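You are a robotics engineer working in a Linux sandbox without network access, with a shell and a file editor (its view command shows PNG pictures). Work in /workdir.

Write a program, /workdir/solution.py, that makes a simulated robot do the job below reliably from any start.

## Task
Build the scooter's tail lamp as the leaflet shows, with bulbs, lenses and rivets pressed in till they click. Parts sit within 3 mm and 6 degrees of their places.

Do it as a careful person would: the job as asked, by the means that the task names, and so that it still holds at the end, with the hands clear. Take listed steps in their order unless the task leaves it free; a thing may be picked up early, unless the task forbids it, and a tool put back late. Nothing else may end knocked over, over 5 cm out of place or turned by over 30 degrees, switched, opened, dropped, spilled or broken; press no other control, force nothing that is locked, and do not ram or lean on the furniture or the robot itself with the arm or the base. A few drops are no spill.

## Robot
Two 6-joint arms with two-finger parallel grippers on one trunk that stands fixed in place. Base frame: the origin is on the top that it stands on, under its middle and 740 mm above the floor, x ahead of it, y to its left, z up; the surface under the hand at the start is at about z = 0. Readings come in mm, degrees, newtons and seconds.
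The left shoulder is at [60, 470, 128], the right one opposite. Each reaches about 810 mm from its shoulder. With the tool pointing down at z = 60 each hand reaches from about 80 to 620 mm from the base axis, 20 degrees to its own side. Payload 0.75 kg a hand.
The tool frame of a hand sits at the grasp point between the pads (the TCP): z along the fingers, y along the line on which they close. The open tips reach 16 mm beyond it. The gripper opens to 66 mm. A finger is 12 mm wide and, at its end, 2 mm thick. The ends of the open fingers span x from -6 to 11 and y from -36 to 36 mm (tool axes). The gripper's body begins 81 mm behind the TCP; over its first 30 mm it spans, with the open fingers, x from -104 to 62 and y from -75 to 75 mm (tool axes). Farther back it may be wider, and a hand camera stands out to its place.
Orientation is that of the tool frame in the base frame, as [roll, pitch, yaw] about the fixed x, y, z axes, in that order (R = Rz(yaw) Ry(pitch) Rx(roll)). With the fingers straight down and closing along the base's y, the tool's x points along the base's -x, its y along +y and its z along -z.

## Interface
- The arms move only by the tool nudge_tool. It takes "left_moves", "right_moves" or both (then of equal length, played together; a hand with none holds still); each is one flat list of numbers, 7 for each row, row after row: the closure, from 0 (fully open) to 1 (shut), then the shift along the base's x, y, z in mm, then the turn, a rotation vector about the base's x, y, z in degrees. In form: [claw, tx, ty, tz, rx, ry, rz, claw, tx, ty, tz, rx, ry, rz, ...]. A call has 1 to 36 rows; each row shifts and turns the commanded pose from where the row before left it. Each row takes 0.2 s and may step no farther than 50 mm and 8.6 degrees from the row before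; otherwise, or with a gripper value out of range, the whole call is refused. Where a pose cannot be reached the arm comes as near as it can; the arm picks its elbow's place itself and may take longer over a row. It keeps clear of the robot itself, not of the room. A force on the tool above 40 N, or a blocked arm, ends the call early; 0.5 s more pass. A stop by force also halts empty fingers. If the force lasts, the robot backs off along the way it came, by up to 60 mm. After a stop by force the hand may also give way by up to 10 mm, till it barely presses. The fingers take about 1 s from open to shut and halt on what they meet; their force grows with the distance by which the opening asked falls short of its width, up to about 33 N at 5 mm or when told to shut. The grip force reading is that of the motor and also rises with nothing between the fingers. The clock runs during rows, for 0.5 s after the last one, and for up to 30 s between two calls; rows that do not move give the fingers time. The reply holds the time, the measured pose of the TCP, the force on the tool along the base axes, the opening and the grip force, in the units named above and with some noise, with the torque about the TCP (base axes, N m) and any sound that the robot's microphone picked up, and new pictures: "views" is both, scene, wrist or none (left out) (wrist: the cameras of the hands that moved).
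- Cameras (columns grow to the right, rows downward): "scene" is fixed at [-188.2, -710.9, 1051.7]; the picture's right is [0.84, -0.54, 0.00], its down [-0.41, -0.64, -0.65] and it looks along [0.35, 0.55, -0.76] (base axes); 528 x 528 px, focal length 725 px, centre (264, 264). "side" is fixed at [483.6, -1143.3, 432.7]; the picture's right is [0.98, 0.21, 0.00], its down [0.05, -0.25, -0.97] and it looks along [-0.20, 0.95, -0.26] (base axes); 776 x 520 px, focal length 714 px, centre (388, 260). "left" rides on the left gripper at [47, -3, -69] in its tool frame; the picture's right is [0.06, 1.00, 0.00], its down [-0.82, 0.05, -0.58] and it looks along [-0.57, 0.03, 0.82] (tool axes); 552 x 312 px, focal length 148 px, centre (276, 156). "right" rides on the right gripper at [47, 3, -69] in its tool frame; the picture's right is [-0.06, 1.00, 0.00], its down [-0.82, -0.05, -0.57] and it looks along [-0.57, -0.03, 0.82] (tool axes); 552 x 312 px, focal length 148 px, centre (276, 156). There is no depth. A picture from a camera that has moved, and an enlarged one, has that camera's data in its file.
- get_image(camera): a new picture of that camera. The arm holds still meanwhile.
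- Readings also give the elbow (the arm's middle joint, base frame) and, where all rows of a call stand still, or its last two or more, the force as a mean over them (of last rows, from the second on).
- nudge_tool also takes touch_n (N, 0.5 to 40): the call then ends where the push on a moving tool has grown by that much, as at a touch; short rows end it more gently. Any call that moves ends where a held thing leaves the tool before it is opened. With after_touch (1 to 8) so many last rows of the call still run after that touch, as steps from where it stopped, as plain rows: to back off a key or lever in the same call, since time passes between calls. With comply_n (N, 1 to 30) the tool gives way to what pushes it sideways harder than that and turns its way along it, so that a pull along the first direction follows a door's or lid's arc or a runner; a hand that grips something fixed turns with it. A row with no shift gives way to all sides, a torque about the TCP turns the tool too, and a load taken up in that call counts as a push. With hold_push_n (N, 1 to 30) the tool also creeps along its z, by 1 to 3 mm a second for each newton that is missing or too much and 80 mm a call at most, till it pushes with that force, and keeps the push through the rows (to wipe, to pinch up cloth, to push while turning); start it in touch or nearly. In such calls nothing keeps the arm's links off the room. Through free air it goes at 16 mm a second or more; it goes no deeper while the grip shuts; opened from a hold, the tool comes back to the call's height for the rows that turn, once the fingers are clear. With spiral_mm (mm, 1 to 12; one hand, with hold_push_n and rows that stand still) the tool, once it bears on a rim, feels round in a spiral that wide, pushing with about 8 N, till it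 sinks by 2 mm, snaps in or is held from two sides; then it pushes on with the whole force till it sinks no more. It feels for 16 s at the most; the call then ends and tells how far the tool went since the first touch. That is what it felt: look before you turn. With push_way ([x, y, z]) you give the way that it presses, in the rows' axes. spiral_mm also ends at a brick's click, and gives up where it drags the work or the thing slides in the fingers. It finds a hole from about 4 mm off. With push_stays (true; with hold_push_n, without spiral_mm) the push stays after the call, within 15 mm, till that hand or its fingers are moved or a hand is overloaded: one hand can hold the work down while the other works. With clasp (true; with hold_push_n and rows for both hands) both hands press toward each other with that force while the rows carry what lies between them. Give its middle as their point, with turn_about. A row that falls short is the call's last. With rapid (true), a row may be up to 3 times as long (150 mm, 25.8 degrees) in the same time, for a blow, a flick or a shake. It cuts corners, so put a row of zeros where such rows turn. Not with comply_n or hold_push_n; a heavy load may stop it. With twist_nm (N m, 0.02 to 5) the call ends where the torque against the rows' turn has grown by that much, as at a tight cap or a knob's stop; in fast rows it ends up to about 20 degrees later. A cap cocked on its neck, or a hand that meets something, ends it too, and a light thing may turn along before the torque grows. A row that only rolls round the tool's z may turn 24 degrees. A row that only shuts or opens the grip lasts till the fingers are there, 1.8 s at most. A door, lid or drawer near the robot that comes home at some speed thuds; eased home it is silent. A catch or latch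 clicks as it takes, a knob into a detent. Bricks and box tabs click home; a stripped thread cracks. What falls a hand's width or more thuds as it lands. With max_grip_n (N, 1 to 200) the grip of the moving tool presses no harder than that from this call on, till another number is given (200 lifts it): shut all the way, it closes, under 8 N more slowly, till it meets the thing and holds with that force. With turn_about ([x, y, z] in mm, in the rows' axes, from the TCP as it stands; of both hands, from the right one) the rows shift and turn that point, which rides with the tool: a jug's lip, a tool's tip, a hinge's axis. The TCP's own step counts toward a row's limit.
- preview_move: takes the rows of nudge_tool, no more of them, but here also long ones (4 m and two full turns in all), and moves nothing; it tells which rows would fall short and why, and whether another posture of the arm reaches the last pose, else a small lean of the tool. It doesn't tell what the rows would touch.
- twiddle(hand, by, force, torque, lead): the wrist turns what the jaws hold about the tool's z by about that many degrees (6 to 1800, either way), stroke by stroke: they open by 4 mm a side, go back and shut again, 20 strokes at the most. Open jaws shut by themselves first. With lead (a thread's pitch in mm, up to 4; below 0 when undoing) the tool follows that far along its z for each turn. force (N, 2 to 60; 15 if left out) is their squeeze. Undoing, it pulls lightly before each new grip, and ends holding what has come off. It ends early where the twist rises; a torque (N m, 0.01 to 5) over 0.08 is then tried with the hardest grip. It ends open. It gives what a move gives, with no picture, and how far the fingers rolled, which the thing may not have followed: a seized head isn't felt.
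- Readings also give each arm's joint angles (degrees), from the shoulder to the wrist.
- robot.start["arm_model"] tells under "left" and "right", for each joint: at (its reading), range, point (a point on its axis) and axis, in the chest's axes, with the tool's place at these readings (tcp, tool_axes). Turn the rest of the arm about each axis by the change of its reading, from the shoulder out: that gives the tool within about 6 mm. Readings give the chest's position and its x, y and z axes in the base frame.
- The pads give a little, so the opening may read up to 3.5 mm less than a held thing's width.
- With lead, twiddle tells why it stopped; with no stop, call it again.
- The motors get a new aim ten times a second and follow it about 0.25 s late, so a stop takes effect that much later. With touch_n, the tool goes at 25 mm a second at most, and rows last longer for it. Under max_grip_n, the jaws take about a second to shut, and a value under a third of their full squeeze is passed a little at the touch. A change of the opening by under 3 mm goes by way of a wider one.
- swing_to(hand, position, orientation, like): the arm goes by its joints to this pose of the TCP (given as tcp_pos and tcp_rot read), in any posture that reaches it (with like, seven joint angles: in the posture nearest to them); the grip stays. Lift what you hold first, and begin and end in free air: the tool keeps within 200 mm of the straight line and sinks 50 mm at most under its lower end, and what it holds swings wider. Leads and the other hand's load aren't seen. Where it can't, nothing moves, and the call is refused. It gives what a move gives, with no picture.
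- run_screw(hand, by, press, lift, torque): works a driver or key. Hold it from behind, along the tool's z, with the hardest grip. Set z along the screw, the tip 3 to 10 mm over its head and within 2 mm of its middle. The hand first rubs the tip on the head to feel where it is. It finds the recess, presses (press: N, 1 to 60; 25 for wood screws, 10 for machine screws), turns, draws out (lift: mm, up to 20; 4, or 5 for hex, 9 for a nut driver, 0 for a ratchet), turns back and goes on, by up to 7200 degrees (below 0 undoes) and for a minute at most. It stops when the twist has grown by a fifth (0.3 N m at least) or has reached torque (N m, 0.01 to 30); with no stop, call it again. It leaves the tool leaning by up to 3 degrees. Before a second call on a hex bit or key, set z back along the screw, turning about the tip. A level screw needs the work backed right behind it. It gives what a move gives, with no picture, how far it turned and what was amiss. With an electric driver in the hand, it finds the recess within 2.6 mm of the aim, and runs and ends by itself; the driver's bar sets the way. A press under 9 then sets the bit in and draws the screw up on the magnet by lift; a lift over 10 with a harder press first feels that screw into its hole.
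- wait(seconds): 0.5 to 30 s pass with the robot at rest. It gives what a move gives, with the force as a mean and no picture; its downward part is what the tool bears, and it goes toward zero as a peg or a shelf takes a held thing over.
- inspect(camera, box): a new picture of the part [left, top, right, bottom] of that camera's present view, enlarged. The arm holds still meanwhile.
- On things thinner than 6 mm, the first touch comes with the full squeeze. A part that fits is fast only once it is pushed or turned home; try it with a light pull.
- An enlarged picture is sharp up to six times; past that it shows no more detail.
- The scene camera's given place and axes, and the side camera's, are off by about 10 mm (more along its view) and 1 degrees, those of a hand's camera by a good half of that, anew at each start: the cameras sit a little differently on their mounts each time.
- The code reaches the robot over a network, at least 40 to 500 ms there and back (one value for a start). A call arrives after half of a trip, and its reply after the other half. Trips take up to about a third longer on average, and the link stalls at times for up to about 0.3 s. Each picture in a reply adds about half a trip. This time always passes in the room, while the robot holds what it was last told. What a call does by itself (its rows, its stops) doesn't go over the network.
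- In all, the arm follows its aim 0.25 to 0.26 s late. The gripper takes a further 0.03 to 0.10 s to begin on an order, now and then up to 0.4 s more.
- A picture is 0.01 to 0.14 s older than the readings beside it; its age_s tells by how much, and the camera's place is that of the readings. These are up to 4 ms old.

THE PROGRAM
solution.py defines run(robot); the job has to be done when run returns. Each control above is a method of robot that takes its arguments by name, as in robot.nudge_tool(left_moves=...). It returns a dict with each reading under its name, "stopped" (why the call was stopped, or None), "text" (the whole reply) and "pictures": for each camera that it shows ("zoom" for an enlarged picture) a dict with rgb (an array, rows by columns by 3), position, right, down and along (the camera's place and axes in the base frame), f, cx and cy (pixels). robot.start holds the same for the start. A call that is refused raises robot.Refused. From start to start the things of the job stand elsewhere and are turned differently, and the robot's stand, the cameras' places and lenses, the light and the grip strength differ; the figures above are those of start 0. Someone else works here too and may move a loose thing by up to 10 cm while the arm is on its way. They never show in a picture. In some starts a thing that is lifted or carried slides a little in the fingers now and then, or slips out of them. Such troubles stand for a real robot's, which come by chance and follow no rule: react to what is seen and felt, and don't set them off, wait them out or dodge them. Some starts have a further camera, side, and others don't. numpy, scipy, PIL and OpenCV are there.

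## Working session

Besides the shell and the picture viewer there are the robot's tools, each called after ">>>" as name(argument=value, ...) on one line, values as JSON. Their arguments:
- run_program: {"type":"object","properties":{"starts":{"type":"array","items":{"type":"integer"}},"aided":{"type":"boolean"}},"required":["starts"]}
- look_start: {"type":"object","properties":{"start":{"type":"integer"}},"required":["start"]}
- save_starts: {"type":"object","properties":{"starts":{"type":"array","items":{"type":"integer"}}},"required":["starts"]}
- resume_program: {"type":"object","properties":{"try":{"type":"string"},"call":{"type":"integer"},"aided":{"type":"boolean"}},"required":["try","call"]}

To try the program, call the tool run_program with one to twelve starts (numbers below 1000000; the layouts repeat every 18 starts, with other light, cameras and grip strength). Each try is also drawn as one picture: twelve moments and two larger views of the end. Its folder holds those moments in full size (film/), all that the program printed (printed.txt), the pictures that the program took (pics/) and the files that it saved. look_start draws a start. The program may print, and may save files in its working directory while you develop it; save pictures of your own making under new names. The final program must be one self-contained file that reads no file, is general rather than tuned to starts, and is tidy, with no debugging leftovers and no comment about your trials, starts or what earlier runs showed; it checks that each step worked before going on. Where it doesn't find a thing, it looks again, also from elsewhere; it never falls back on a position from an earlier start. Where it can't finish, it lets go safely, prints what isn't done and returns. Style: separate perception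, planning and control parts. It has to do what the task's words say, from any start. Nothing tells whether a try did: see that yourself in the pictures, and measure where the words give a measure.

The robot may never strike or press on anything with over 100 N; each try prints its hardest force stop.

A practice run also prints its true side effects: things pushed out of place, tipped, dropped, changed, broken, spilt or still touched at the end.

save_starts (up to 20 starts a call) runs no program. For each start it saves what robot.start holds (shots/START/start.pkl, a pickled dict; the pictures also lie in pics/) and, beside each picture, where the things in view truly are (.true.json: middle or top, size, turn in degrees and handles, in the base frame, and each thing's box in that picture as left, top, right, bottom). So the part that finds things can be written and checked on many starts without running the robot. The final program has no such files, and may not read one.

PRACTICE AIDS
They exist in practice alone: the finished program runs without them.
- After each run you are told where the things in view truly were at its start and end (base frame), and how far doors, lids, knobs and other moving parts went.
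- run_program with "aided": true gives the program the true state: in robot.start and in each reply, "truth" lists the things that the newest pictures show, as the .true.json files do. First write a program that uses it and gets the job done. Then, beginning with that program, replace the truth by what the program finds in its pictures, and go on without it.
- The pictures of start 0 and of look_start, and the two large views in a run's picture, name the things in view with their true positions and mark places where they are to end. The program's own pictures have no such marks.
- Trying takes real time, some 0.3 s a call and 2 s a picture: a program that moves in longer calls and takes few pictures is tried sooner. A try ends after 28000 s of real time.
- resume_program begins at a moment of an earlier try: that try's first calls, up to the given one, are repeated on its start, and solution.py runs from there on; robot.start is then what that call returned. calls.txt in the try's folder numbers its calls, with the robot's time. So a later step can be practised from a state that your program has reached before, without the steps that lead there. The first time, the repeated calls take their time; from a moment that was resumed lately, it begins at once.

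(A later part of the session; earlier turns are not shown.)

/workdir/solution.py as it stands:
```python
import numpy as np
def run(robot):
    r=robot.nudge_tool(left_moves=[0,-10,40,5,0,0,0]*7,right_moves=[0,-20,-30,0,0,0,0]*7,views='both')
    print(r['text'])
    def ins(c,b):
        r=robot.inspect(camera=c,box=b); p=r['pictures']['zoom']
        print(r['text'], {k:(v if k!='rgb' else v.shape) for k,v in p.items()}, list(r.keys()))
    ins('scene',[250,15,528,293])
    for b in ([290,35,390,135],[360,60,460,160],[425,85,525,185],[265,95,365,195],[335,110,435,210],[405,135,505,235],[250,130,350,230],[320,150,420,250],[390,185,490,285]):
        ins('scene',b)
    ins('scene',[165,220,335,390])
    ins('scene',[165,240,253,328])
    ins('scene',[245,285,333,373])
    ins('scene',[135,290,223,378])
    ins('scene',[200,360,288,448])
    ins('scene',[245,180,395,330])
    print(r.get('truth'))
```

>>> run_program(starts=[1], aided=true)

```text
start 1: the program ran to its end; ended at 15 s after 17 calls; force stops 0; side effects: none; picture: runs/002_start1/film.png
truly, at the start (base frame, mm): long reflector middle [397.0, -145.0, 10.0], turned -105.0 degrees; round reflector middle [131.0, -33.0, 10.0], turned 60.0 degrees; round reflector middle [385.0, 161.0, 10.0], turned -62.0 degrees; black lamp surround middle [493.0, 6.0, 7.0], turned 90.0 degrees; clear stop bulb middle [181.0, 38.0, 21.0], turned -15.0 degrees; clear stop bulb middle [120.0, -148.0, 21.0], turned -143.0 degrees; orange indicator bulb middle [156.0, -300.0, 19.0], turned 131.0 degrees; orange indicator bulb middle [205.0, -128.0, 19.0], turned -138.0 degrees; red lens middle [343.0, 26.0, 24.0], turned -68.0 degrees; orange lens middle [270.0, 240.0, 24.0], turned -57.0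 degrees; orange lens middle [136.0, 160.0, 24.0], turned -66.0 degrees; push rivet middle [305.0, -80.0, 12.0], turned 46.0 degrees; push rivet middle [456.0, -287.0, 12.0], turned -27.0 degrees; large lapped valve middle [274.0, -405.0, 40.0], turned -90.0 degrees; bulb board middle [304.0, -255.0, 10.0], turned -90.0 degrees; small lapped valve middle [274.0, -465.0, 40.0], turned -90.0 degrees
truly, at the end (base frame, mm): long reflector middle [397.0, -145.0, 10.0], turned -105.0 degrees; round reflector middle [131.0, -33.0, 10.0], turned 60.0 degrees; round reflector middle [385.0, 161.0, 10.0], turned -62.0 degrees; black lamp surround middle [493.0, 6.0, 7.0], turned 90.0 degrees; clear stop bulb middle [181.0, 38.0, 21.0], turned -15.0 degrees; clear stop bulb middle [120.0, -148.0, 21.0], turned -143.0 degrees; orange indicator bulb middle [156.0, -300.0, 19.0], turned 131.0 degrees; orange indicator bulb middle [205.0, -128.0, 19.0], turned -138.0 degrees; red lens middle [343.0, 26.0, 24.0], turned -68.0 degrees; orange lens middle [270.0, 240.0, 24.0], turned -57.0 degrees; orange lens middle [136.0, 160.0, 24.0], turned -66.0 degrees; push rivet middle [305.0, -80.0, 12.0], turned 46.0 degrees; push rivet middle [456.0, -287.0, 12.0], turned -27.0 degrees; small lapped valve middle [274.0, -465.0, 40.0], turned -90.0 degrees; large lapped valve middle [274.0, -405.0, 40.0], turned -90.0 degrees; hollow dowel middle [225.0, -465.0, 18.0], turned -90.0 degrees
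rray([-0.4656, -0.3662, -0.8057]), 'along': array([ 0.6333,  0.498 , -0.5924]), 'f': 2422.4, 'cx': 66.9, 'cy': 295.7, 'age_s': 0.077, 'rgb': (528, 528, 3)} ['stopped', 'text', '3.52 times; it has an f, cx and cy of its own', 'truth', 'pictures']
[{'name': 'long reflector', 'centre': [397.0, -145.0, 10.0], 'size': [84.0, 36.0, 20.0], 'yaw': -105.0, 'tilt': 0, 'foot_top_z': [0.0, 20.0]}, {'name': 'round reflector', 'centre': [131.0, -33.0, 10.0], 'size': [36.0, 36.0, 20.0], 'yaw': 60.0, 'tilt': 0, 'foot_top_z': [0.0, 20.0]}, {'name': 'round reflector', 'centre': [385.0, 161.0, 10.0], 'size': [36.0, 36.0, 20.0], 'yaw': -62.0, 'tilt': 0, 'foot_top_z': [0.0, 20.0]}, {'name': 'black lamp surround', 'centre': [493.0, 6.0, 7.0], 'size': [261.0, 57.0, 14.0], 'yaw': 90.0, 'tilt': 0, 'foot_top_z': [0.0, 14.0]}, {'name': 'clear stop bulb', 'centre': [181.0, 38.0, 21.0], 'size': [20.0, 20.0, 41.0], 'yaw': -15.0, 'tilt': 0, 'foot_top_z': [0.0, 41.0]}, {'name': 'clear stop bulb', 'centre': [120.0, -148.0, 21.0], 'size': [20.0, 20.0, 41.0], 'yaw': -143.0, 'tilt': 0, 'foot_top_z': [0.0, 41.0]}, {'name': 'orange indicator bulb', 'centre': [156.0, -300.0, 19.0], 'size': [15.0, 15.0, 37.0], 'yaw': 131.0, 'tilt': 0, 'foot_top_z': [0.0, 37.0]}, {'name': 'orange indicator bulb', 'centre': [205.0, -128.0, 19.0], 'size': [15.0, 15.0, 37.0], 'yaw': -138.0, 'tilt': 0, 'foot_top_z': [0.0, 37.0]}, {'name': 'red lens', 'centre': [343.0, 26.0, 24.0], 'size': [94.0, 46.0, 48.0], 'yaw': -68.0, 'tilt': 0, 'foot_top_z': [0.0, 49.0]}, {'name': 'orange lens', 'centre': [270.0, 240.0, 24.0], 'size': [46.0, 46.0, 48.0], 'yaw': -57.0, 'tilt': 0, 'foot_top_z': [0.0, 49.0]}, {'name': 'orange lens', 'centre': [136.0, 160.0, 24.0], 'size': [46.0, 46.0, 48.0], 'yaw': -66.0, 'tilt': 0, 'foot_top_z': [0.0, 49.0]}, {'name':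 'push rivet', 'centre': [305.0, -80.0, 12.0], 'size': [16.0, 16.0, 24.0], 'yaw': 46.0, 'tilt': 0, 'foot_top_z': [0.0, 24.0]}, {'name': 'push rivet', 'centre': [456.0, -287.0, 12.0], 'size': [16.0, 16.0, 24.0], 'yaw': -27.0, 'tilt': 0, 'foot_top_z': [0.0, 24.0]}, {'name': 'small lapped valve', 'centre': [274.0, -465.0, 40.0], 'size': [21.0, 21.0, 68.0], 'yaw': -90.0, 'tilt': 0, 'foot_top_z': [6.0, 74.0]}, {'name': 'large lapped valve', 'centre': [274.0, -405.0, 40.0], 'size': [25.0, 25.0, 68.0], 'yaw': -90.0, 'tilt': 0, 'foot_top_z': [6.0, 74.0]}, {'name': 'hollow dowel', 'centre': [225.0, -465.0, 18.0], 'size': [12.0, 12.0, 20.0], 'yaw': -90.0, 'tilt': 0, 'foot_top_z': [8.0, 28.0]}]
```

```bash
cd /workdir; ls -R runs | head -80; cat runs/002_start1/calls.txt; head -c 3000 runs/002_start1/printed.txt; cat > mont.py <<'E'
import sys,cv2,numpy as np
def mont(ims,out,cols=3,scale=1.0):
    ims=[cv2.imread(i) if isinstance(i,str) else i for i in ims]
    if scale!=1: ims=[cv2.resize(i,None,fx=scale,fy=scale,interpolation=cv2.INTER_AREA if scale<1 else cv2.INTER_CUBIC) for i in ims]
    h=max(i.shape[0] for i in ims);w=max(i.shape[1] for i in ims)
    cols=min(cols,len(ims))
    rows=(len(ims)+cols-1)//cols
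    M=np.zeros((rows*h,cols*w,3),np.uint8)
    for k,i in enumerate(ims): M[k//cols*h:k//cols*h+i.shape[0],k%cols*w:k%cols*w+i.shape[1]]=i
    cv2.imwrite(out,M)
if __name__=='__main__':
    mont(sys.argv[4:],sys.argv[1],int(sys.argv[2]),float(sys.argv[3]))
E
```

```text
runs:
002_start1

runs/002_start1:
calls.txt
film
film.png
pics
printed.txt
solution.py

runs/002_start1/film:
00_0s.png
01_0s.png
02_2s.png
03_2s.png
04_2s.png
05_8s.png
06_8s.png
07_13s.png
08_13s.png
09_13s.png
10_15s.png
11_15s.png

runs/002_start1/pics:
000_left.json
000_left.png
000_right.json
000_right.png
000_scene.json
000_scene.png
000_side.json
000_side.png
001_left.json
001_left.png
001_right.json
001_right.png
001_scene.json
001_scene.png
002_zoom.json
002_zoom.png
003_zoom.json
003_zoom.png
004_zoom.json
004_zoom.png
005_zoom.json
005_zoom.png
006_zoom.json
006_zoom.png
007_zoom.json
007_zoom.png
008_zoom.json
008_zoom.png
010_zoom.json
010_zoom.png
011_zoom.json
011_zoom.png
012_zoom.json
012_zoom.png
013_zoom.json
013_zoom.png
014_zoom.json
014_zoom.png
015_zoom.json
015_zoom.png
016_zoom.json
016_zoom.png
018_zoom.json
018_zoom.png
019_zoom.json
019_zoom.png
1 2.2 s nudge_tool
2 3.4 s inspect
3 4.2 s inspect
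4 4.9 s inspect
5 5.6 s inspect
6 6.3 s inspect
7 7.0 s inspect
8 7.8 s inspect
9 8.6 s inspect
10 9.3 s inspect
11 10.0 s inspect
12 10.7 s inspect
13 11.4 s inspect
14 12.1 s inspect
15 12.8 s inspect
16 13.6 s inspect
17 14.4 s inspect
time_s: 2.2
left_tcp_pos: [274.7, 359.4, 293.1]
left_tcp_rot: [179.8, -0.5, 179.8]
left_ft_force: [1.7, -1.9, 1.5]
left_wrist_torque: [0.0, -0.01, 0.03]
left_width: 66.0
left_gripper_force: 0.1
left_joint angles: [27.2, -20.6, 0.0, 98.5, 0.1, 102.7, 27.1]
left_elbow: [15.9, 493.0, 429.9]
right_tcp_pos: [221.7, -518.4, 286.3]
right_tcp_rot: [179.8, -0.6, 180.0]
right_ft_force: [2.6, -0.2, 1.8]
right_wrist_torque: [0.01, -0.07, -0.04]
right_width: 66.0
right_gripper_force: 0.0
right_joint angles: [-16.6, -34.1, 0.0, 109.4, 0.0, 105.3, -16.7]
right_elbow: [-54.0, -436.0, 409.9]
left joints allow a turn about the tool's z of: [200.0, -140.0]
right joints allow a turn about the tool's z of: [190.0, -150.0]
chest position: [0.1, 0.1, 128.0]
chest axes: [[1.0, 0.0, 0.0], [0.0, 1.0, 0.0], [0.0, 0.0, 1.0]]
1.90 times; it has an f, cx and cy of its own {'position': array([-305.4, -518.8,  656.4]), 'right': array([ 0.6182, -0.786 ,  0.    ]), 'down': array([-0.4656, -0.3662, -0.8057]), 'along': array([ 0.6333,  0.498 , -0.5924]), 'f': 1307.1, 'cx': 26.6, 'cy': 472.9, 'age_s': 0.069, 'rgb': (528, 528, 3)} ['stopped', 'text', '1.90 times; it has an f, cx and cy of its own', 'truth', 'pictures']
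5.28 times; it has an f, cx and cy of its own {'position': array([-305.4, -518.8,  656.4]), 'right': array([ 0.6182, -0.786 ,  0.    ]), 'down': array([-0.4656, -0.3662, -0.8057]), 'along': array([ 0.6333,  0.498 , -0.5924]), 'f': 3633.6, 'cx': -137.3, 'cy': 1209.1, 'age_s': 0.066, 'rgb': (528, 528, 3)} ['stopped', 'text', '5.28 times; it has an f, cx and cy of its own', 'truth', 'pictures']
5.28 times; it has an f, cx and cy of its own {'position': array([-305.4, -518.8,  656.4]), 'right': array([ 0.6182, -0.786 ,  0.    ]), 'down': array([-0.4656, -0.3662, -0.8057]), 'along': array([ 0.6333,  0.498 , -0.5924]), 'f': 3633.6, 'cx': -506.9, 'cy': 1077.1, 'age_s': 0.1, 'rgb': (528, 528, 3)} ['stopped', 'text', '5.28 times; it has an f, cx and cy of its own', 'truth', 'pictures']
5.28 times; it has an f, cx and cy of its own {'position': array([-305.4, -518.8,  656.4]), 'right': array([ 0.6182, -0.786 ,  0.    ]), 'down': array([-0.4656, -0.3662, -0.8057]), 'along': array([ 0.6333,  0.498 , -0.5924]), 'f': 3633.6, 'cx': -850.1, 'cy': 945.1, 'age_s': 0.068, 'rgb': (528, 528, 3)} ['stopped', 'text', '5.28 times; it has an f, cx and cy of its own', 'truth', 'pictures']
5.28 times; it has an f, cx and cy of its own {'position': array([-305.4, -518.8,  656.4]), 'right': array([ 0.6182, -0.786 ,  0.    ]), 'down': array([-0.4656, -0.3662, -0.8057]), 'along': array([ 0.6333,  0.498 , -0.5924]), 'f': 3633.6, 'cx': -5.3, 'cy': 892.3, 'age_s': 0.055, 'rgb': (528, 528, 3)} ['stopped', 'text', '5.28 times; it has an f, cx and cy of its own', 'truth', 'pictures']
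5.28 times; it has an f, cx and cy of its own {'position': array([-305.4, -518.8,  656.4]), 'right': array([ 0.6182, -0.786 ,  0.    ]), 'down': array([-0.4656, -0.3662, -0.8057]), 'along': array([ 0.6333,  0.498 , -0.5924]),
```

```bash
cd /workdir; P=runs/002_start1/pics; python3 mont.py v/a.png 3 1 $P/00[345678]_zoom.png $P/01[012]_zoom.png;  python3 mont.py v/b.png 3 1 $P/01[345689]_zoom.png
```

```text
(no output)
```

View /workdir/v/a.png

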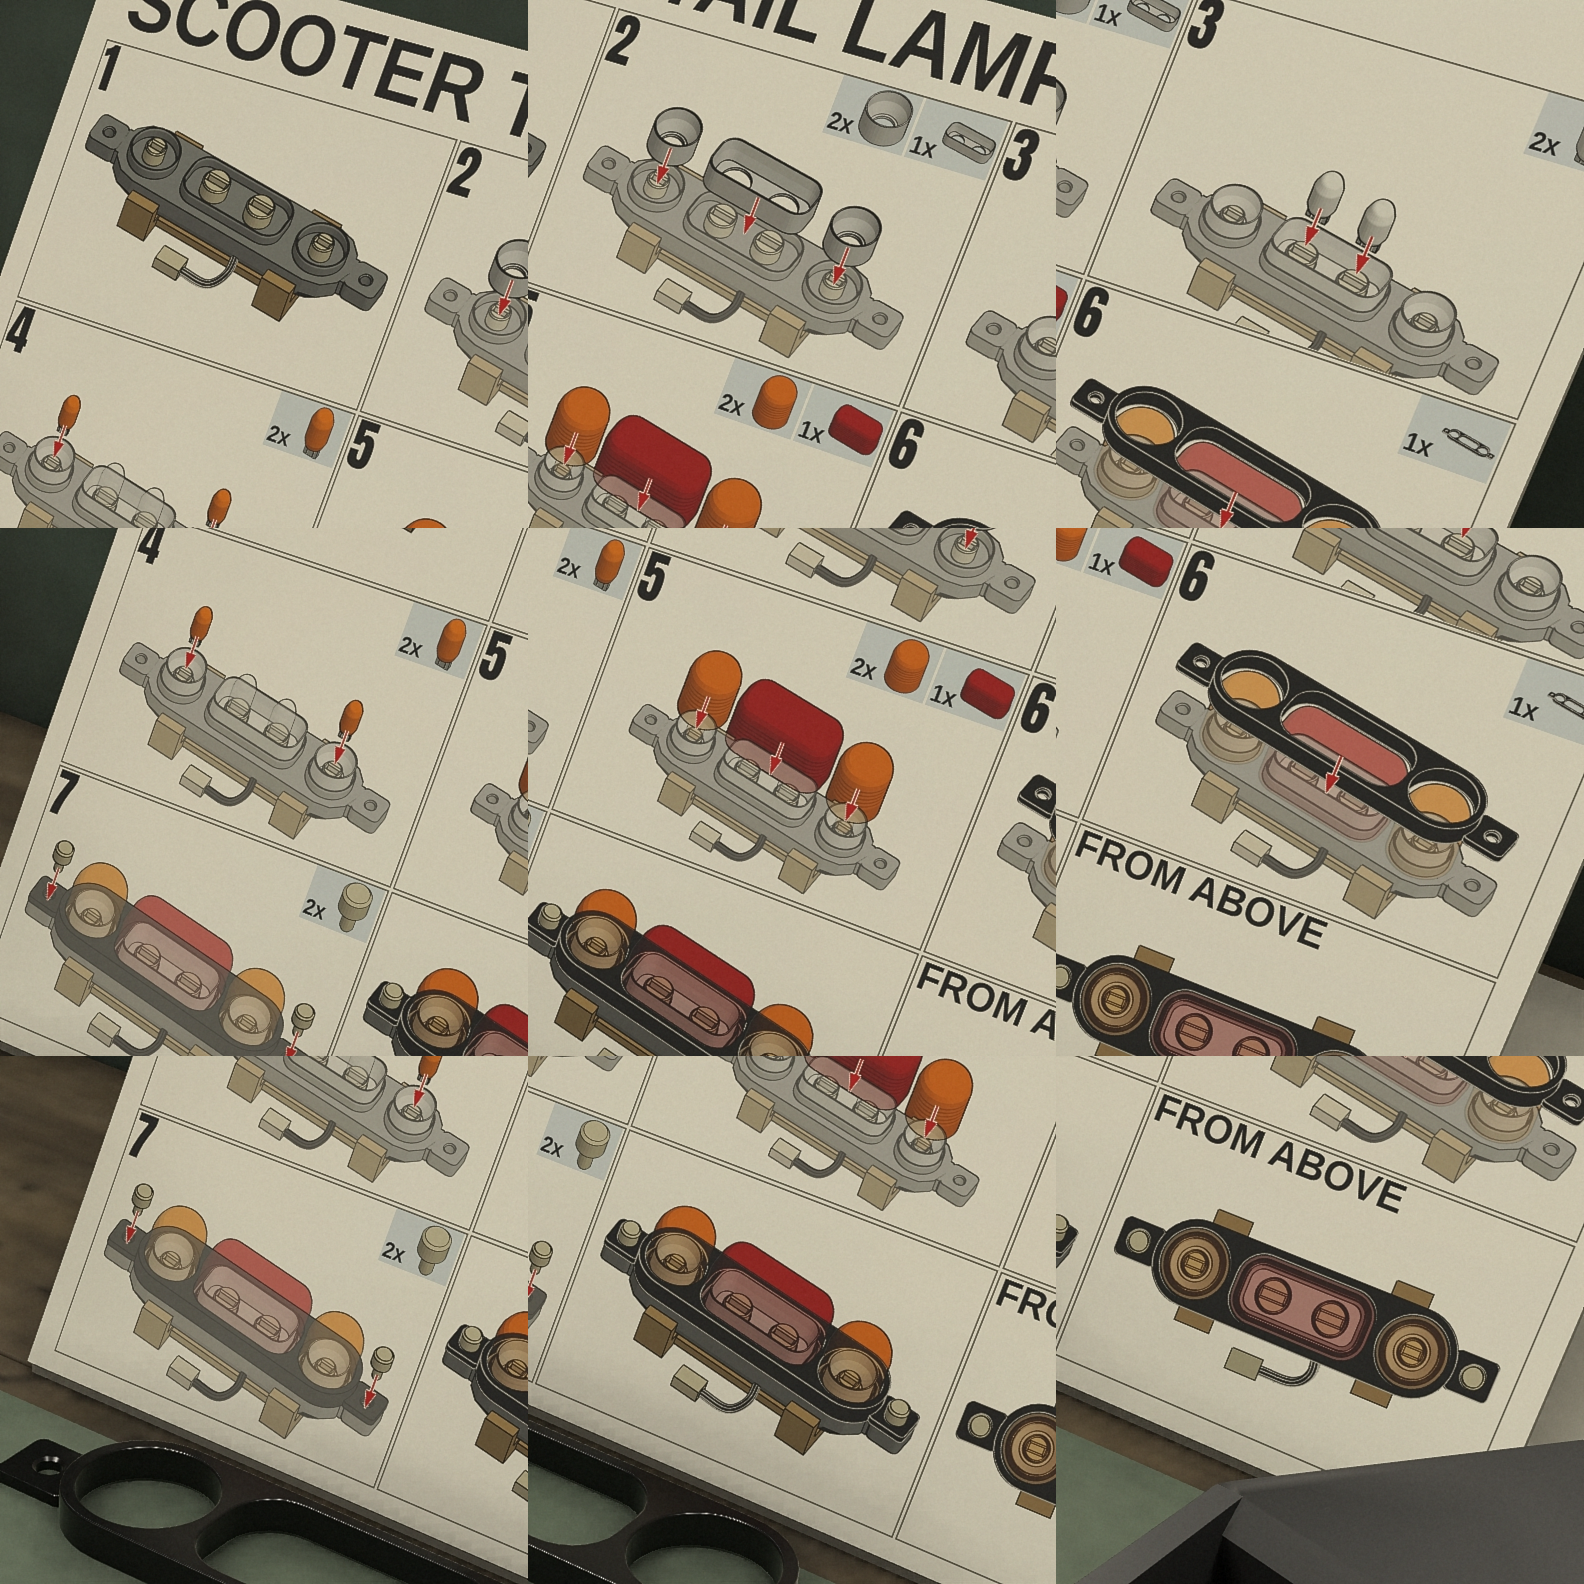

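View /workdir/v/b.png

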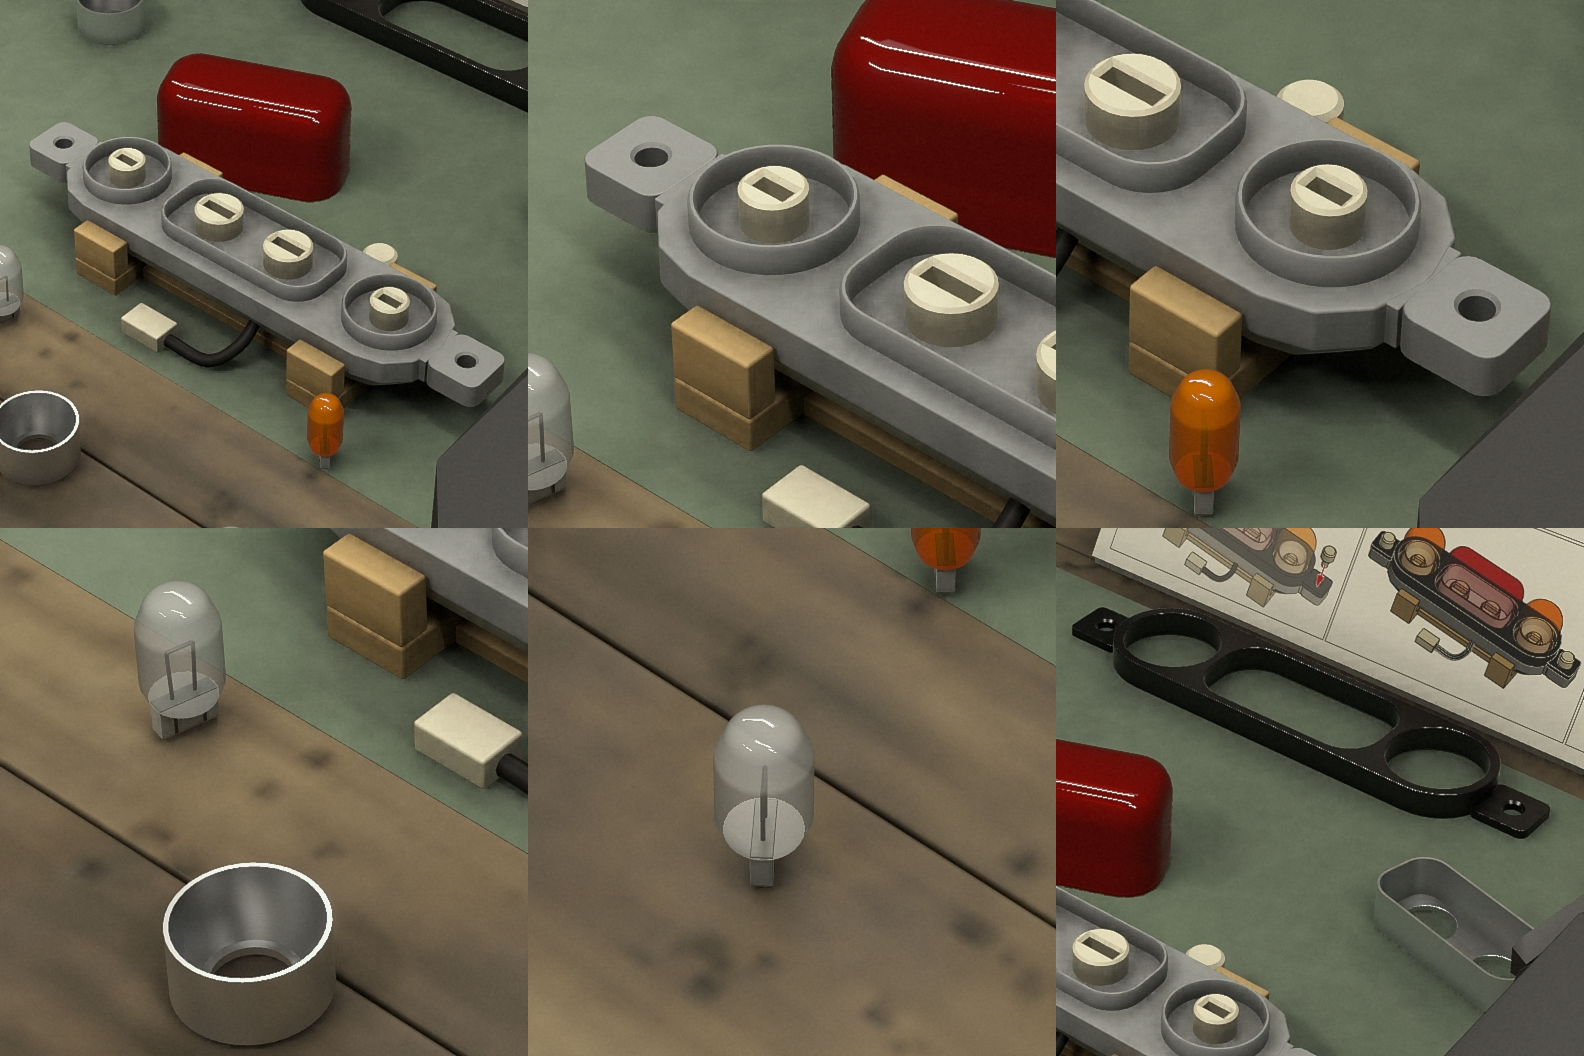

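```bash
cd /workdir; mkdir -p dev; cat > dev/rec.py <<'E'
import pickle as _pk, time as _tm, os as _os, cv2 as _cv
class Rec:
    """dev only: records all calls"""
    def __init__(s, robot):
        s._r=robot; s.Refused=robot.Refused; s.start=robot.start; s.n=0
        s.f=open('log.pkl','wb'); s._dump('start',{},robot.start,0)
    def _dump(s,name,kw,r,dt):
        q=dict(r); q['pictures']={c:{k:(v if k!='rgb' else _cv.imencode('.png',v)[1]) for k,v in p.items()} for c,p in r.get('pictures',{}).items()}
        _pk.dump(dict(n=s.n,name=name,kw=kw,r=q,dt=dt),s.f); s.f.flush()
    def note(s,tag,**kw):
        _pk.dump(dict(n=s.n,name='note',tag=tag,kw=kw,r={}),s.f); s.f.flush()
    def __getattr__(s,name):
        fn=getattr(s._r,name)
        def call(**kw):
            t=_tm.time(); r=fn(**kw); s.n+=1; s._dump(name,kw,r,_tm.time()-t); return r
        return call
E
cat > dev/lg.py <<'E'
import pickle,cv2,glob,numpy as np
def load(run,decode=True):
    f=glob.glob(f'/workdir/runs/{int(run):03d}_*/**/log.pkl',recursive=True)[0]
    out=[]
    with open(f,'rb') as h:
        while True:
            try: e=pickle.load(h)
            except Exception: break
            if decode:
                for p in e['r'].get('pictures',{}).values(): p['rgb']=cv2.imdecode(p['rgb'],1)
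            out.append(e)
    return out
E
cat > dev/x0.py <<'E'
import numpy as np
from scipy.spatial.transform import Rotation as Rot
DOWN=np.diag([-1.,1,-1])
def rv(v): return Rot.from_rotvec(v,degrees=True).as_matrix()
def lg(R): return Rot.from_matrix(R).as_rotvec(degrees=True)
def ori(yaw=0,lean=0,roll=0): return rv([0,0,yaw])@rv([0,lean,0])@rv([roll,0,0])@DOWN
class H:
    def __init__(s,robot,name):
        s.robot=robot; s.name=name; s.upd(robot.start); s.cp=s.p+[0,0,5]; s.cR=DOWN.copy(); s.claw=0
    def upd(s,r):
        s.r=r; n=s.name
        s.p=np.array(r[n+'_tcp_pos']); s.R=Rot.from_euler('xyz',r[n+'_tcp_rot'],degrees=True).as_matrix(); s.q=np.array(r[n+'_joint angles']); s.F=np.array(r[n+'_ft_force'])
    def rows(s,rows,**kw):
        r=s.robot.nudge_tool(**{s.name+'_moves':[float(x) for row in rows for x in row]},**kw); s.upd(r)
        for row in rows: s.cp=s.cp+row[1:4]; s.cR=rv(row[4:7])@s.cR
        if r['stopped']: print('STOP',r['stopped'])
        return r
    def go(s,p,R,step=40,**kw):
        d=np.array(p,float)-s.cp; w=lg(R@s.cR.T); n=int(max(1,np.ceil(np.linalg.norm(d)/step),np.ceil(np.linalg.norm(w)/8)))
        return s.rows([np.r_[s.claw,d/n,w/n]]*n,**kw)
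    def zoom(s,u,v,z):
        w,h=552/z,312/z; l=min(max(u-w/2,0),552-w); t=min(max(v-h/2,0),312-h)
        return s.robot.inspect(camera=s.name,box=[l,t,l+w,t+h])
E
cat > dev/e1.py <<'E'
def run(robot):
    robot=Rec(robot); L=H(robot,'left'); R=H(robot,'right')
    L.go([260,350,260],ori())
    R.go([290,-20,200],ori())
    R.go([290,-20,110],ori(),views='both')
    R.zoom(276,78,2); R.zoom(276,60,4)
    for ax in range(3):
        for sg,n in ((1,10),(-1,20),(1,10)):
            for i in range(n):
                d=np.zeros(7); d[1+ax]=sg*0.7
                R.rows([d]); robot.note('step',ax=ax,cp=R.cp.copy())
                if i%2==1: R.zoom(276,60,2.5)
    R.go([290,-20,150],ori())
    for c in (0,0.3,0.6,0.8,1):
        R.claw=c; R.rows([np.r_[c,np.zeros(6)]]*3,views='wrist'); R.zoom(276,140,3)
    R.zoom(280,140,6)
    print(R.r['text'])
    print(robot.preview_move(right_moves=[0,0,200,-100,0,0,0])['text'])
E
cat dev/rec.py dev/x0.py dev/e1.py > solution.py
```

```text
(no output)
```

>>> run_program(starts=[1])

```text
start 1: the program ran to its end; ended at 213 s after 198 calls; force stops 0; side effects: none; picture: runs/003_start1/film.png
truly, at the start (base frame, mm): long reflector middle [397.0, -145.0, 10.0], turned -105.0 degrees; round reflector middle [131.0, -33.0, 10.0], turned 60.0 degrees; round reflector middle [385.0, 161.0, 10.0], turned -62.0 degrees; black lamp surround middle [493.0, 6.0, 7.0], turned 90.0 degrees; clear stop bulb middle [181.0, 38.0, 21.0], turned -15.0 degrees; clear stop bulb middle [120.0, -148.0, 21.0], turned -143.0 degrees; orange indicator bulb middle [156.0, -300.0, 19.0], turned 131.0 degrees; orange indicator bulb middle [205.0, -128.0, 19.0], turned -138.0 degrees; red lens middle [343.0,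 26.0, 24.0], turned -68.0 degrees; orange lens middle [270.0, 240.0, 24.0], turned -57.0 degrees; orange lens middle [136.0, 160.0, 24.0], turned -66.0 degrees; push rivet middle [305.0, -80.0, 12.0], turned 46.0 degrees; push rivet middle [456.0, -287.0, 12.0], turned -27.0 degrees; large lapped valve middle [274.0, -405.0, 40.0], turned -90.0 degrees; bulb board middle [304.0, -255.0, 10.0], turned -90.0 degrees; small lapped valve middle [274.0, -465.0, 40.0], turned -90.0 degrees
truly, at the end (base frame, mm): long reflector middle [397.0, -145.0, 10.0], turned -105.0 degrees; round reflector middle [131.0, -33.0, 10.0], turned 60.0 degrees; round reflector middle [385.0, 161.0, 10.0], turned -62.0 degrees; black lamp surround middle [493.0, 6.0, 7.0], turned 90.0 degrees; clear stop bulb middle [181.0, 38.0, 21.0], turned -15.0 degrees; clear stop bulb middle [120.0, -148.0, 21.0], turned -143.0 degrees; orange indicator bulb middle [156.0, -300.0, 19.0], turned 131.0 degrees; orange indicator bulb middle [205.0, -128.0, 19.0], turned -138.0 degrees; red lens middle [343.0, 26.0, 24.0], turned -68.0 degrees; orange lens middle [270.0, 240.0, 24.0], turned -57.0 degrees; orange lens middle [136.0, 160.0, 24.0], turned -66.0 degrees; push rivet middle [305.0, -80.0, 12.0], turned 46.0 degrees; push rivet middle [456.0, -287.0, 12.0], turned -27.0 degrees; piston box middle [275.0, 460.0, 25.0], turned -86.0 degrees; bulb board middle [304.0, -255.0, 10.0], turned -90.0 degrees; brake pad box middle [380.0, 515.0, 15.0], turned -95.0 degrees
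time_s: 210.3
left_tcp_pos: [258.7, 352.3, 262.9]
left_tcp_rot: [179.7, -0.5, 179.6]
left_ft_force: [0.3, 0.5, 0.1]
left_mean force: [0.03, 0.0, 0.02]
left_wrist_torque: [-0.01, 0.01, -0.01]
left_width: 66.0
left_gripper_force: 0.1
left_joint angles: [30.7, -23.4, 0.0, 106.6, 0.0, 97.5, 30.2]
left_elbow: [4.0, 503.0, 427.0]
right_tcp_pos: [288.6, -20.9, 135.8]
right_tcp_rot: [-178.2, -0.9, -179.9]
right_ft_force: [2.3, 3.4, 0.7]
right_mean force: [0.99, 2.78, -0.08]
right_wrist_torque: [0.0, 0.03, -0.03]
right_width: 0.0
right_gripper_force: 22.9
right_joint angles: [63.0, 32.5, 0.0, 60.2, 0.0, 89.4, 62.9]
right_elbow: [156.0, -282.0, 348.9]
right joints allow a turn about the tool's z of: [110.0, -230.0]
chest position: [0.1, 0.1, 128.0]
chest axes: [[1.0, 0.0, 0.0], [0.0, 1.0, 0.0], [0.0, 0.0, 1.0]]
right hand would fall short: row 1 (row 1: the arm is stretched; short by 136.0 mm and 0.0 degrees; no clear posture reaches the last pose from here)
```

```bash
cd /workdir; ls runs/003*; cat > /tmp/a.py <<'E'
import sys; sys.path.insert(0,'/workdir/dev'); sys.path.insert(0,'/workdir')
from lg import *; from mont import mont
L=load(3)
last=None
for e in L:
    if e['name']=='nudge_tool': last=e['r']
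    if e['name']=='note' and e['kw']['ax']!=1: print(np.round(e['kw']['cp'],1),last['right_tcp_pos'],last['right_tcp_rot'],last['right_ft_force'])
print({n:np.mean([e['dt'] for e in L if e['name']==n]) for n in('nudge_tool','inspect')})
ims=[p['rgb'][...,::-1] for e in L[1:] for c,p in e['r'].get('pictures',{}).items() if c in('right','zoom')]
mont(ims[:3]+ims[-11:-9]+ims[-6:-5]+ims[-3:],'v/a.png',3)
E
python3 /tmp/a.py
```

```text
calls.txt
film
film.png
log.pkl
pics
printed.txt
solution.py
[290.7 -20.  110. ] [289.8, -22.2, 105.7] [-179.1, -0.4, -179.8] [-0.4, -1.5, 0.8]
[291.4 -20.  110. ] [289.8, -22.2, 105.5] [-179.1, -0.4, -179.8] [-1.7, -0.9, 0.1]
[292.1 -20.  110. ] [289.7, -22.3, 105.2] [-179.1, -0.4, -179.8] [-1.3, -1.3, 1.0]
[292.8 -20.  110. ] [289.5, -22.5, 103.1] [-178.8, -0.6, -179.9] [-1.8, -3.2, -1.0]
[293.5 -20.  110. ] [289.7, -22.4, 103.1] [-178.8, -0.6, -179.9] [-2.2, -4.1, -1.0]
[294.2 -20.  110. ] [289.8, -22.4, 102.7] [-178.7, -0.6, -179.9] [-2.6, -4.7, -1.0]
[294.9 -20.  110. ] [290.0, -22.2, 102.8] [-178.7, -0.6, -179.9] [-2.5, -2.7, 0.2]
[295.6 -20.  110. ] [290.1, -22.1, 102.0] [-178.6, -0.6, -179.9] [-3.6, -4.3, -1.0]
[296.3 -20.  110. ] [290.4, -21.8, 102.0] [-178.7, -0.6, -179.8] [-2.0, -2.6, 0.3]
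[297. -20. 110.] [290.7, -21.4, 101.6] [-178.6, -0.6, -179.8] [-2.0, -5.0, -1.0]
[296.3 -20.  110. ] [291.5, -21.9, 101.7] [-178.6, -0.6, -179.8] [-1.8, -3.0, 0.1]
[295.6 -20.  110. ] [291.6, -21.9, 101.8] [-178.6, -0.6, -179.8] [-0.6, -2.4, 1.0]
[294.9 -20.  110. ] [291.8, -21.8, 101.7] [-178.6, -0.6, -179.8] [-1.0, -1.9, -0.3]
[294.2 -20.  110. ] [291.8, -21.8, 101.7] [-178.6, -0.6, -179.9] [0.7, -1.4, -1.1]
[293.5 -20.  110. ] [291.9, -21.7, 101.6] [-178.7, -0.6, -179.9] [0.4, 0.7, 0.7]
[292.8 -20.  110. ] [291.9, -21.5, 101.0] [-178.7, -0.6, -179.9] [1.7, 3.0, 1.1]
[292.1 -20.  110. ] [291.8, -21.6, 100.8] [-178.7, -0.6, -179.9] [1.6, 2.8, -0.3]
[291.4 -20.  110. ] [291.6, -22.2, 100.0] [-178.6, -0.6, -180.0] [1.6, 2.8, 0.7]
[290.7 -20.  110. ] [291.4, -22.3, 99.8] [-178.6, -0.6, -180.0] [0.8, 1.9, 0.8]
[290. -20. 110.] [291.2, -22.3, 99.8] [-178.5, -0.6, -180.0] [1.4, 2.4, 0.3]
[289.3 -20.  110. ] [290.9, -22.0, 99.5] [-178.5, -0.6, 179.9] [2.1, 3.5, -0.1]
[288.6 -20.  110. ] [290.7, -22.0, 99.4] [-178.5, -0.6, -180.0] [1.3, 2.7, 0.3]
[287.9 -20.  110. ] [289.2, -22.9, 97.1] [-178.4, -0.7, -180.0] [3.1, 4.1, -0.1]
[287.2 -20.  110. ] [289.0, -22.9, 97.1] [-178.3, -0.7, -180.0] [2.1, 3.5, 0.5]
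[286.5 -20.  110. ] [288.2, -22.9, 96.5] [-178.3, -0.7, -180.0] [1.9, 6.1, 0.8]
[285.8 -20.  110. ] [287.5, -22.6, 96.2] [-178.2, -0.8, -180.0] [2.9, 3.8, -0.3]
[285.1 -20.  110. ] [286.2, -23.2, 95.2] [-178.1, -0.8, -180.0] [2.9, 4.7, 0.7]
[284.4 -20.  110. ] [285.7, -23.3, 94.5] [-178.1, -0.8, -180.0] [2.7, 5.3, -0.2]
[283.7 -20.  110. ] [284.8, -23.5, 94.3] [-178.0, -0.9, 180.0] [2.5, 5.1, -0.2]
[283. -20. 110.] [284.4, -23.8, 93.6] [-178.0, -0.9, 180.0] [3.7, 4.3, -1.0]
[283.7 -20.  110. ] [284.1, -23.9, 93.9] [-177.9, -0.9, 180.0] [0.0, 0.8, -1.0]
[284.4 -20.  110. ] [284.0, -23.9, 94.1] [-177.9, -0.9, 180.0] [1.2, 1.8, -0.7]
[285.1 -20.  110. ] [283.9, -23.6, 94.4] [-178.0, -0.9, 180.0] [-0.4, -0.2, -1.1]
[285.8 -20.  110. ] [283.8, -23.7, 94.6] [-177.9, -0.9, 180.0] [-0.5, -1.6, -1.4]
[286.5 -20.  110. ] [284.1, -23.6, 95.0] [-178.0, -0.9, 180.0] [0.2, -0.3, -1.2]
[287.2 -20.  110. ] [284.0, -23.1, 96.2] [-178.1, -0.8, 180.0] [-1.5, -2.5, -1.6]
[287.9 -20.  110. ] [284.2, -22.9, 96.6] [-178.1, -0.8, 180.0] [-1.7, -1.8, -1.1]
[288.6 -20.  110. ] [284.2, -23.1, 96.8] [-178.1, -0.8, 180.0] [-1.0, -2.8, -0.8]
[289.3 -20.  110. ] [284.5, -22.6, 97.6] [-178.2, -0.8, -179.9] [-1.0, -2.7, -0.6]
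[290. -20. 110.] [284.7, -22.3, 98.0] [-178.3, -0.7, -179.9] [-1.5, -3.7, -1.6]
[290.  -20.  110.7] [287.8, -23.5, 102.6] [-178.7, -0.5, -179.8] [-0.7, -2.1, -0.7]
[290.  -20.  111.4] [287.7, -23.6, 102.6] [-178.6, -0.6, -179.8] [-2.0, -3.2, -0.1]
[290.  -20.  112.1] [287.4, -24.0, 102.7] [-178.5, -0.6, -179.8] [-1.1, -5.1, -0.9]
[290.  -20.  112.8] [287.4, -23.8, 102.8] [-178.5, -0.6, -179.8] [-1.7, -4.7, -1.2]
[290.  -20.  113.5] [287.3, -23.9, 103.0] [-178.4, -0.7, -179.8] [-0.5, -1.9, -0.7]
[290.  -20.  114.2] [287.4, -23.8, 103.2] [-178.4, -0.7, -179.8] [-2.3, -1.5, -0.5]
[290.  -20.  114.9] [287.0, -24.0, 104.0] [-178.4, -0.7, -179.8] [-2.2, -3.6, -1.0]
[290.  -20.  115.6] [286.9, -24.1, 104.4] [-178.3, -0.7, -179.8] [-2.1, -3.6, -1.6]
[290.  -20.  116.3] [287.2, -24.0, 104.6] [-178.3, -0.7, -179.8] [-1.2, -3.4, -2.1]
[290. -20. 117.] [287.3, -23.9, 104.8] [-178.3, -0.7, -179.8] [-1.4, -3.2, -1.6]
[290.  -20.  116.3] [287.4, -23.7, 105.1] [-178.3, -0.7, -179.8] [-1.7, -3.2, -1.0]
[290.  -20.  115.6] [287.3, -23.4, 105.3] [-178.4, -0.7, -179.8] [-1.2, -3.1, -0.6]
[290.  -20.  114.9] [287.4, -23.2, 105.4] [-178.4, -0.7, -179.8] [-2.4, -2.5, 0.3]
[290.  -20.  114.2] [287.5, -23.0, 105.5] [-178.5, -0.6, -179.8] [-1.2, -3.4, -0.3]
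[290.  -20.  113.5] [288.0, -22.5, 105.7] [-178.6, -0.6, -179.8] [-0.8, -2.6, -0.1]
[290.  -20.  112.8] [288.0, -22.4, 105.6] [-178.6, -0.6, -179.8] [-1.1, -1.6, 0.0]
[290.  -20.  112.1] [288.4, -21.5, 105.6] [-178.9, -0.4, -179.8] [0.3, 0.3, 0.5]
[290.  -20.  111.4] [288.7, -21.0, 105.4] [-179.0, -0.4, -179.8] [0.7, 0.9, 1.4]
[290.  -20.  110.7] [288.7, -21.1, 105.1] [-179.0, -0.4, -179.8] [-0.4, -1.1, 0.5]
[290. -20. 110.] [288.9, -20.6, 104.6] [-179.1, -0.3, -179.8] [0.9, 0.3, 0.9]
[290.  -20.  109.3] [288.4, -21.2, 103.3] [-179.0, -0.3, -179.8] [1.0, 2.2, 1.8]
[290.  -20.  108.6] [288.4, -21.3, 103.0] [-179.0, -0.4, -179.8] [0.1, -0.6, 1.2]
[290.  -20.  107.9] [288.6, -21.0, 102.7] [-179.0, -0.4, -179.8] [-0.1, 0.8, 1.6]
[290.  -20.  107.2] [288.7, -21.1, 101.6] [-179.1, -0.3, -179.8] [1.0, 1.7, 1.0]
[290.  -20.  106.5] [288.6, -21.3, 101.3] [-179.0, -0.4, -179.8] [-1.5, -0.9, -0.4]
[290.  -20.  105.8] [288.7, -20.9, 101.1] [-179.1, -0.3, -179.8] [-0.8, 0.3, 0.3]
[290.  -20.  105.1] [288.8, -21.1, 100.6] [-179.1, -0.3, -179.8] [0.2, -0.8, 1.3]
[290.  -20.  104.4] [289.0, -20.2, 100.3] [-179.2, -0.3, -179.8] [-0.6, -0.3, 1.3]
[290.  -20.  103.7] [288.7, -20.4, 99.3] [-179.2, -0.3, -179.8] [0.2, 1.0, 1.5]
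[290. -20. 103.] [288.6, -21.0, 97.6] [-179.1, -0.3, -179.8] [0.7, 1.4, 0.7]
[290.  -20.  103.7] [288.5, -21.3, 96.7] [-179.0, -0.4, -179.8] [0.1, 1.7, 0.6]
[290.  -20.  104.4] [288.2, -21.8, 96.6] [-178.8, -0.4, -179.9] [-0.8, -0.5, 0.3]
[290.  -20.  105.1] [288.1, -22.1, 96.6] [-178.8, -0.5, -179.9] [-0.8, -0.5, 0.9]
[290.  -20.  105.8] [288.1, -22.1, 96.5] [-178.8, -0.5, -179.9] [-0.2, -0.2, -0.1]
[290.  -20.  106.5] [287.6, -22.8, 96.5] [-178.5, -0.6, -179.9] [-2.3, -4.2, -1.1]
[290.  -20.  107.2] [287.5, -22.9, 96.6] [-178.5, -0.6, -179.9] [-0.9, -1.1, -0.7]
[290.  -20.  107.9] [287.6, -23.2, 97.5] [-178.4, -0.7, -179.9] [-1.5, -3.4, -1.6]
[290.  -20.  108.6] [287.5, -23.4, 97.6] [-178.3, -0.7, -179.9] [-2.1, -2.9, -0.8]
[290.  -20.  109.3] [287.6, -23.2, 97.9] [-178.3, -0.7, -179.9] [-1.6, -2.9, -0.3]
[290. -20. 110.] [287.5, -23.2, 98.0] [-178.3, -0.7, -179.9] [-1.2, -2.1, -1.7]
{'nudge_tool': np.float64(1.0624536562335583), 'inspect': np.float64(0.8021779200609993)}
```

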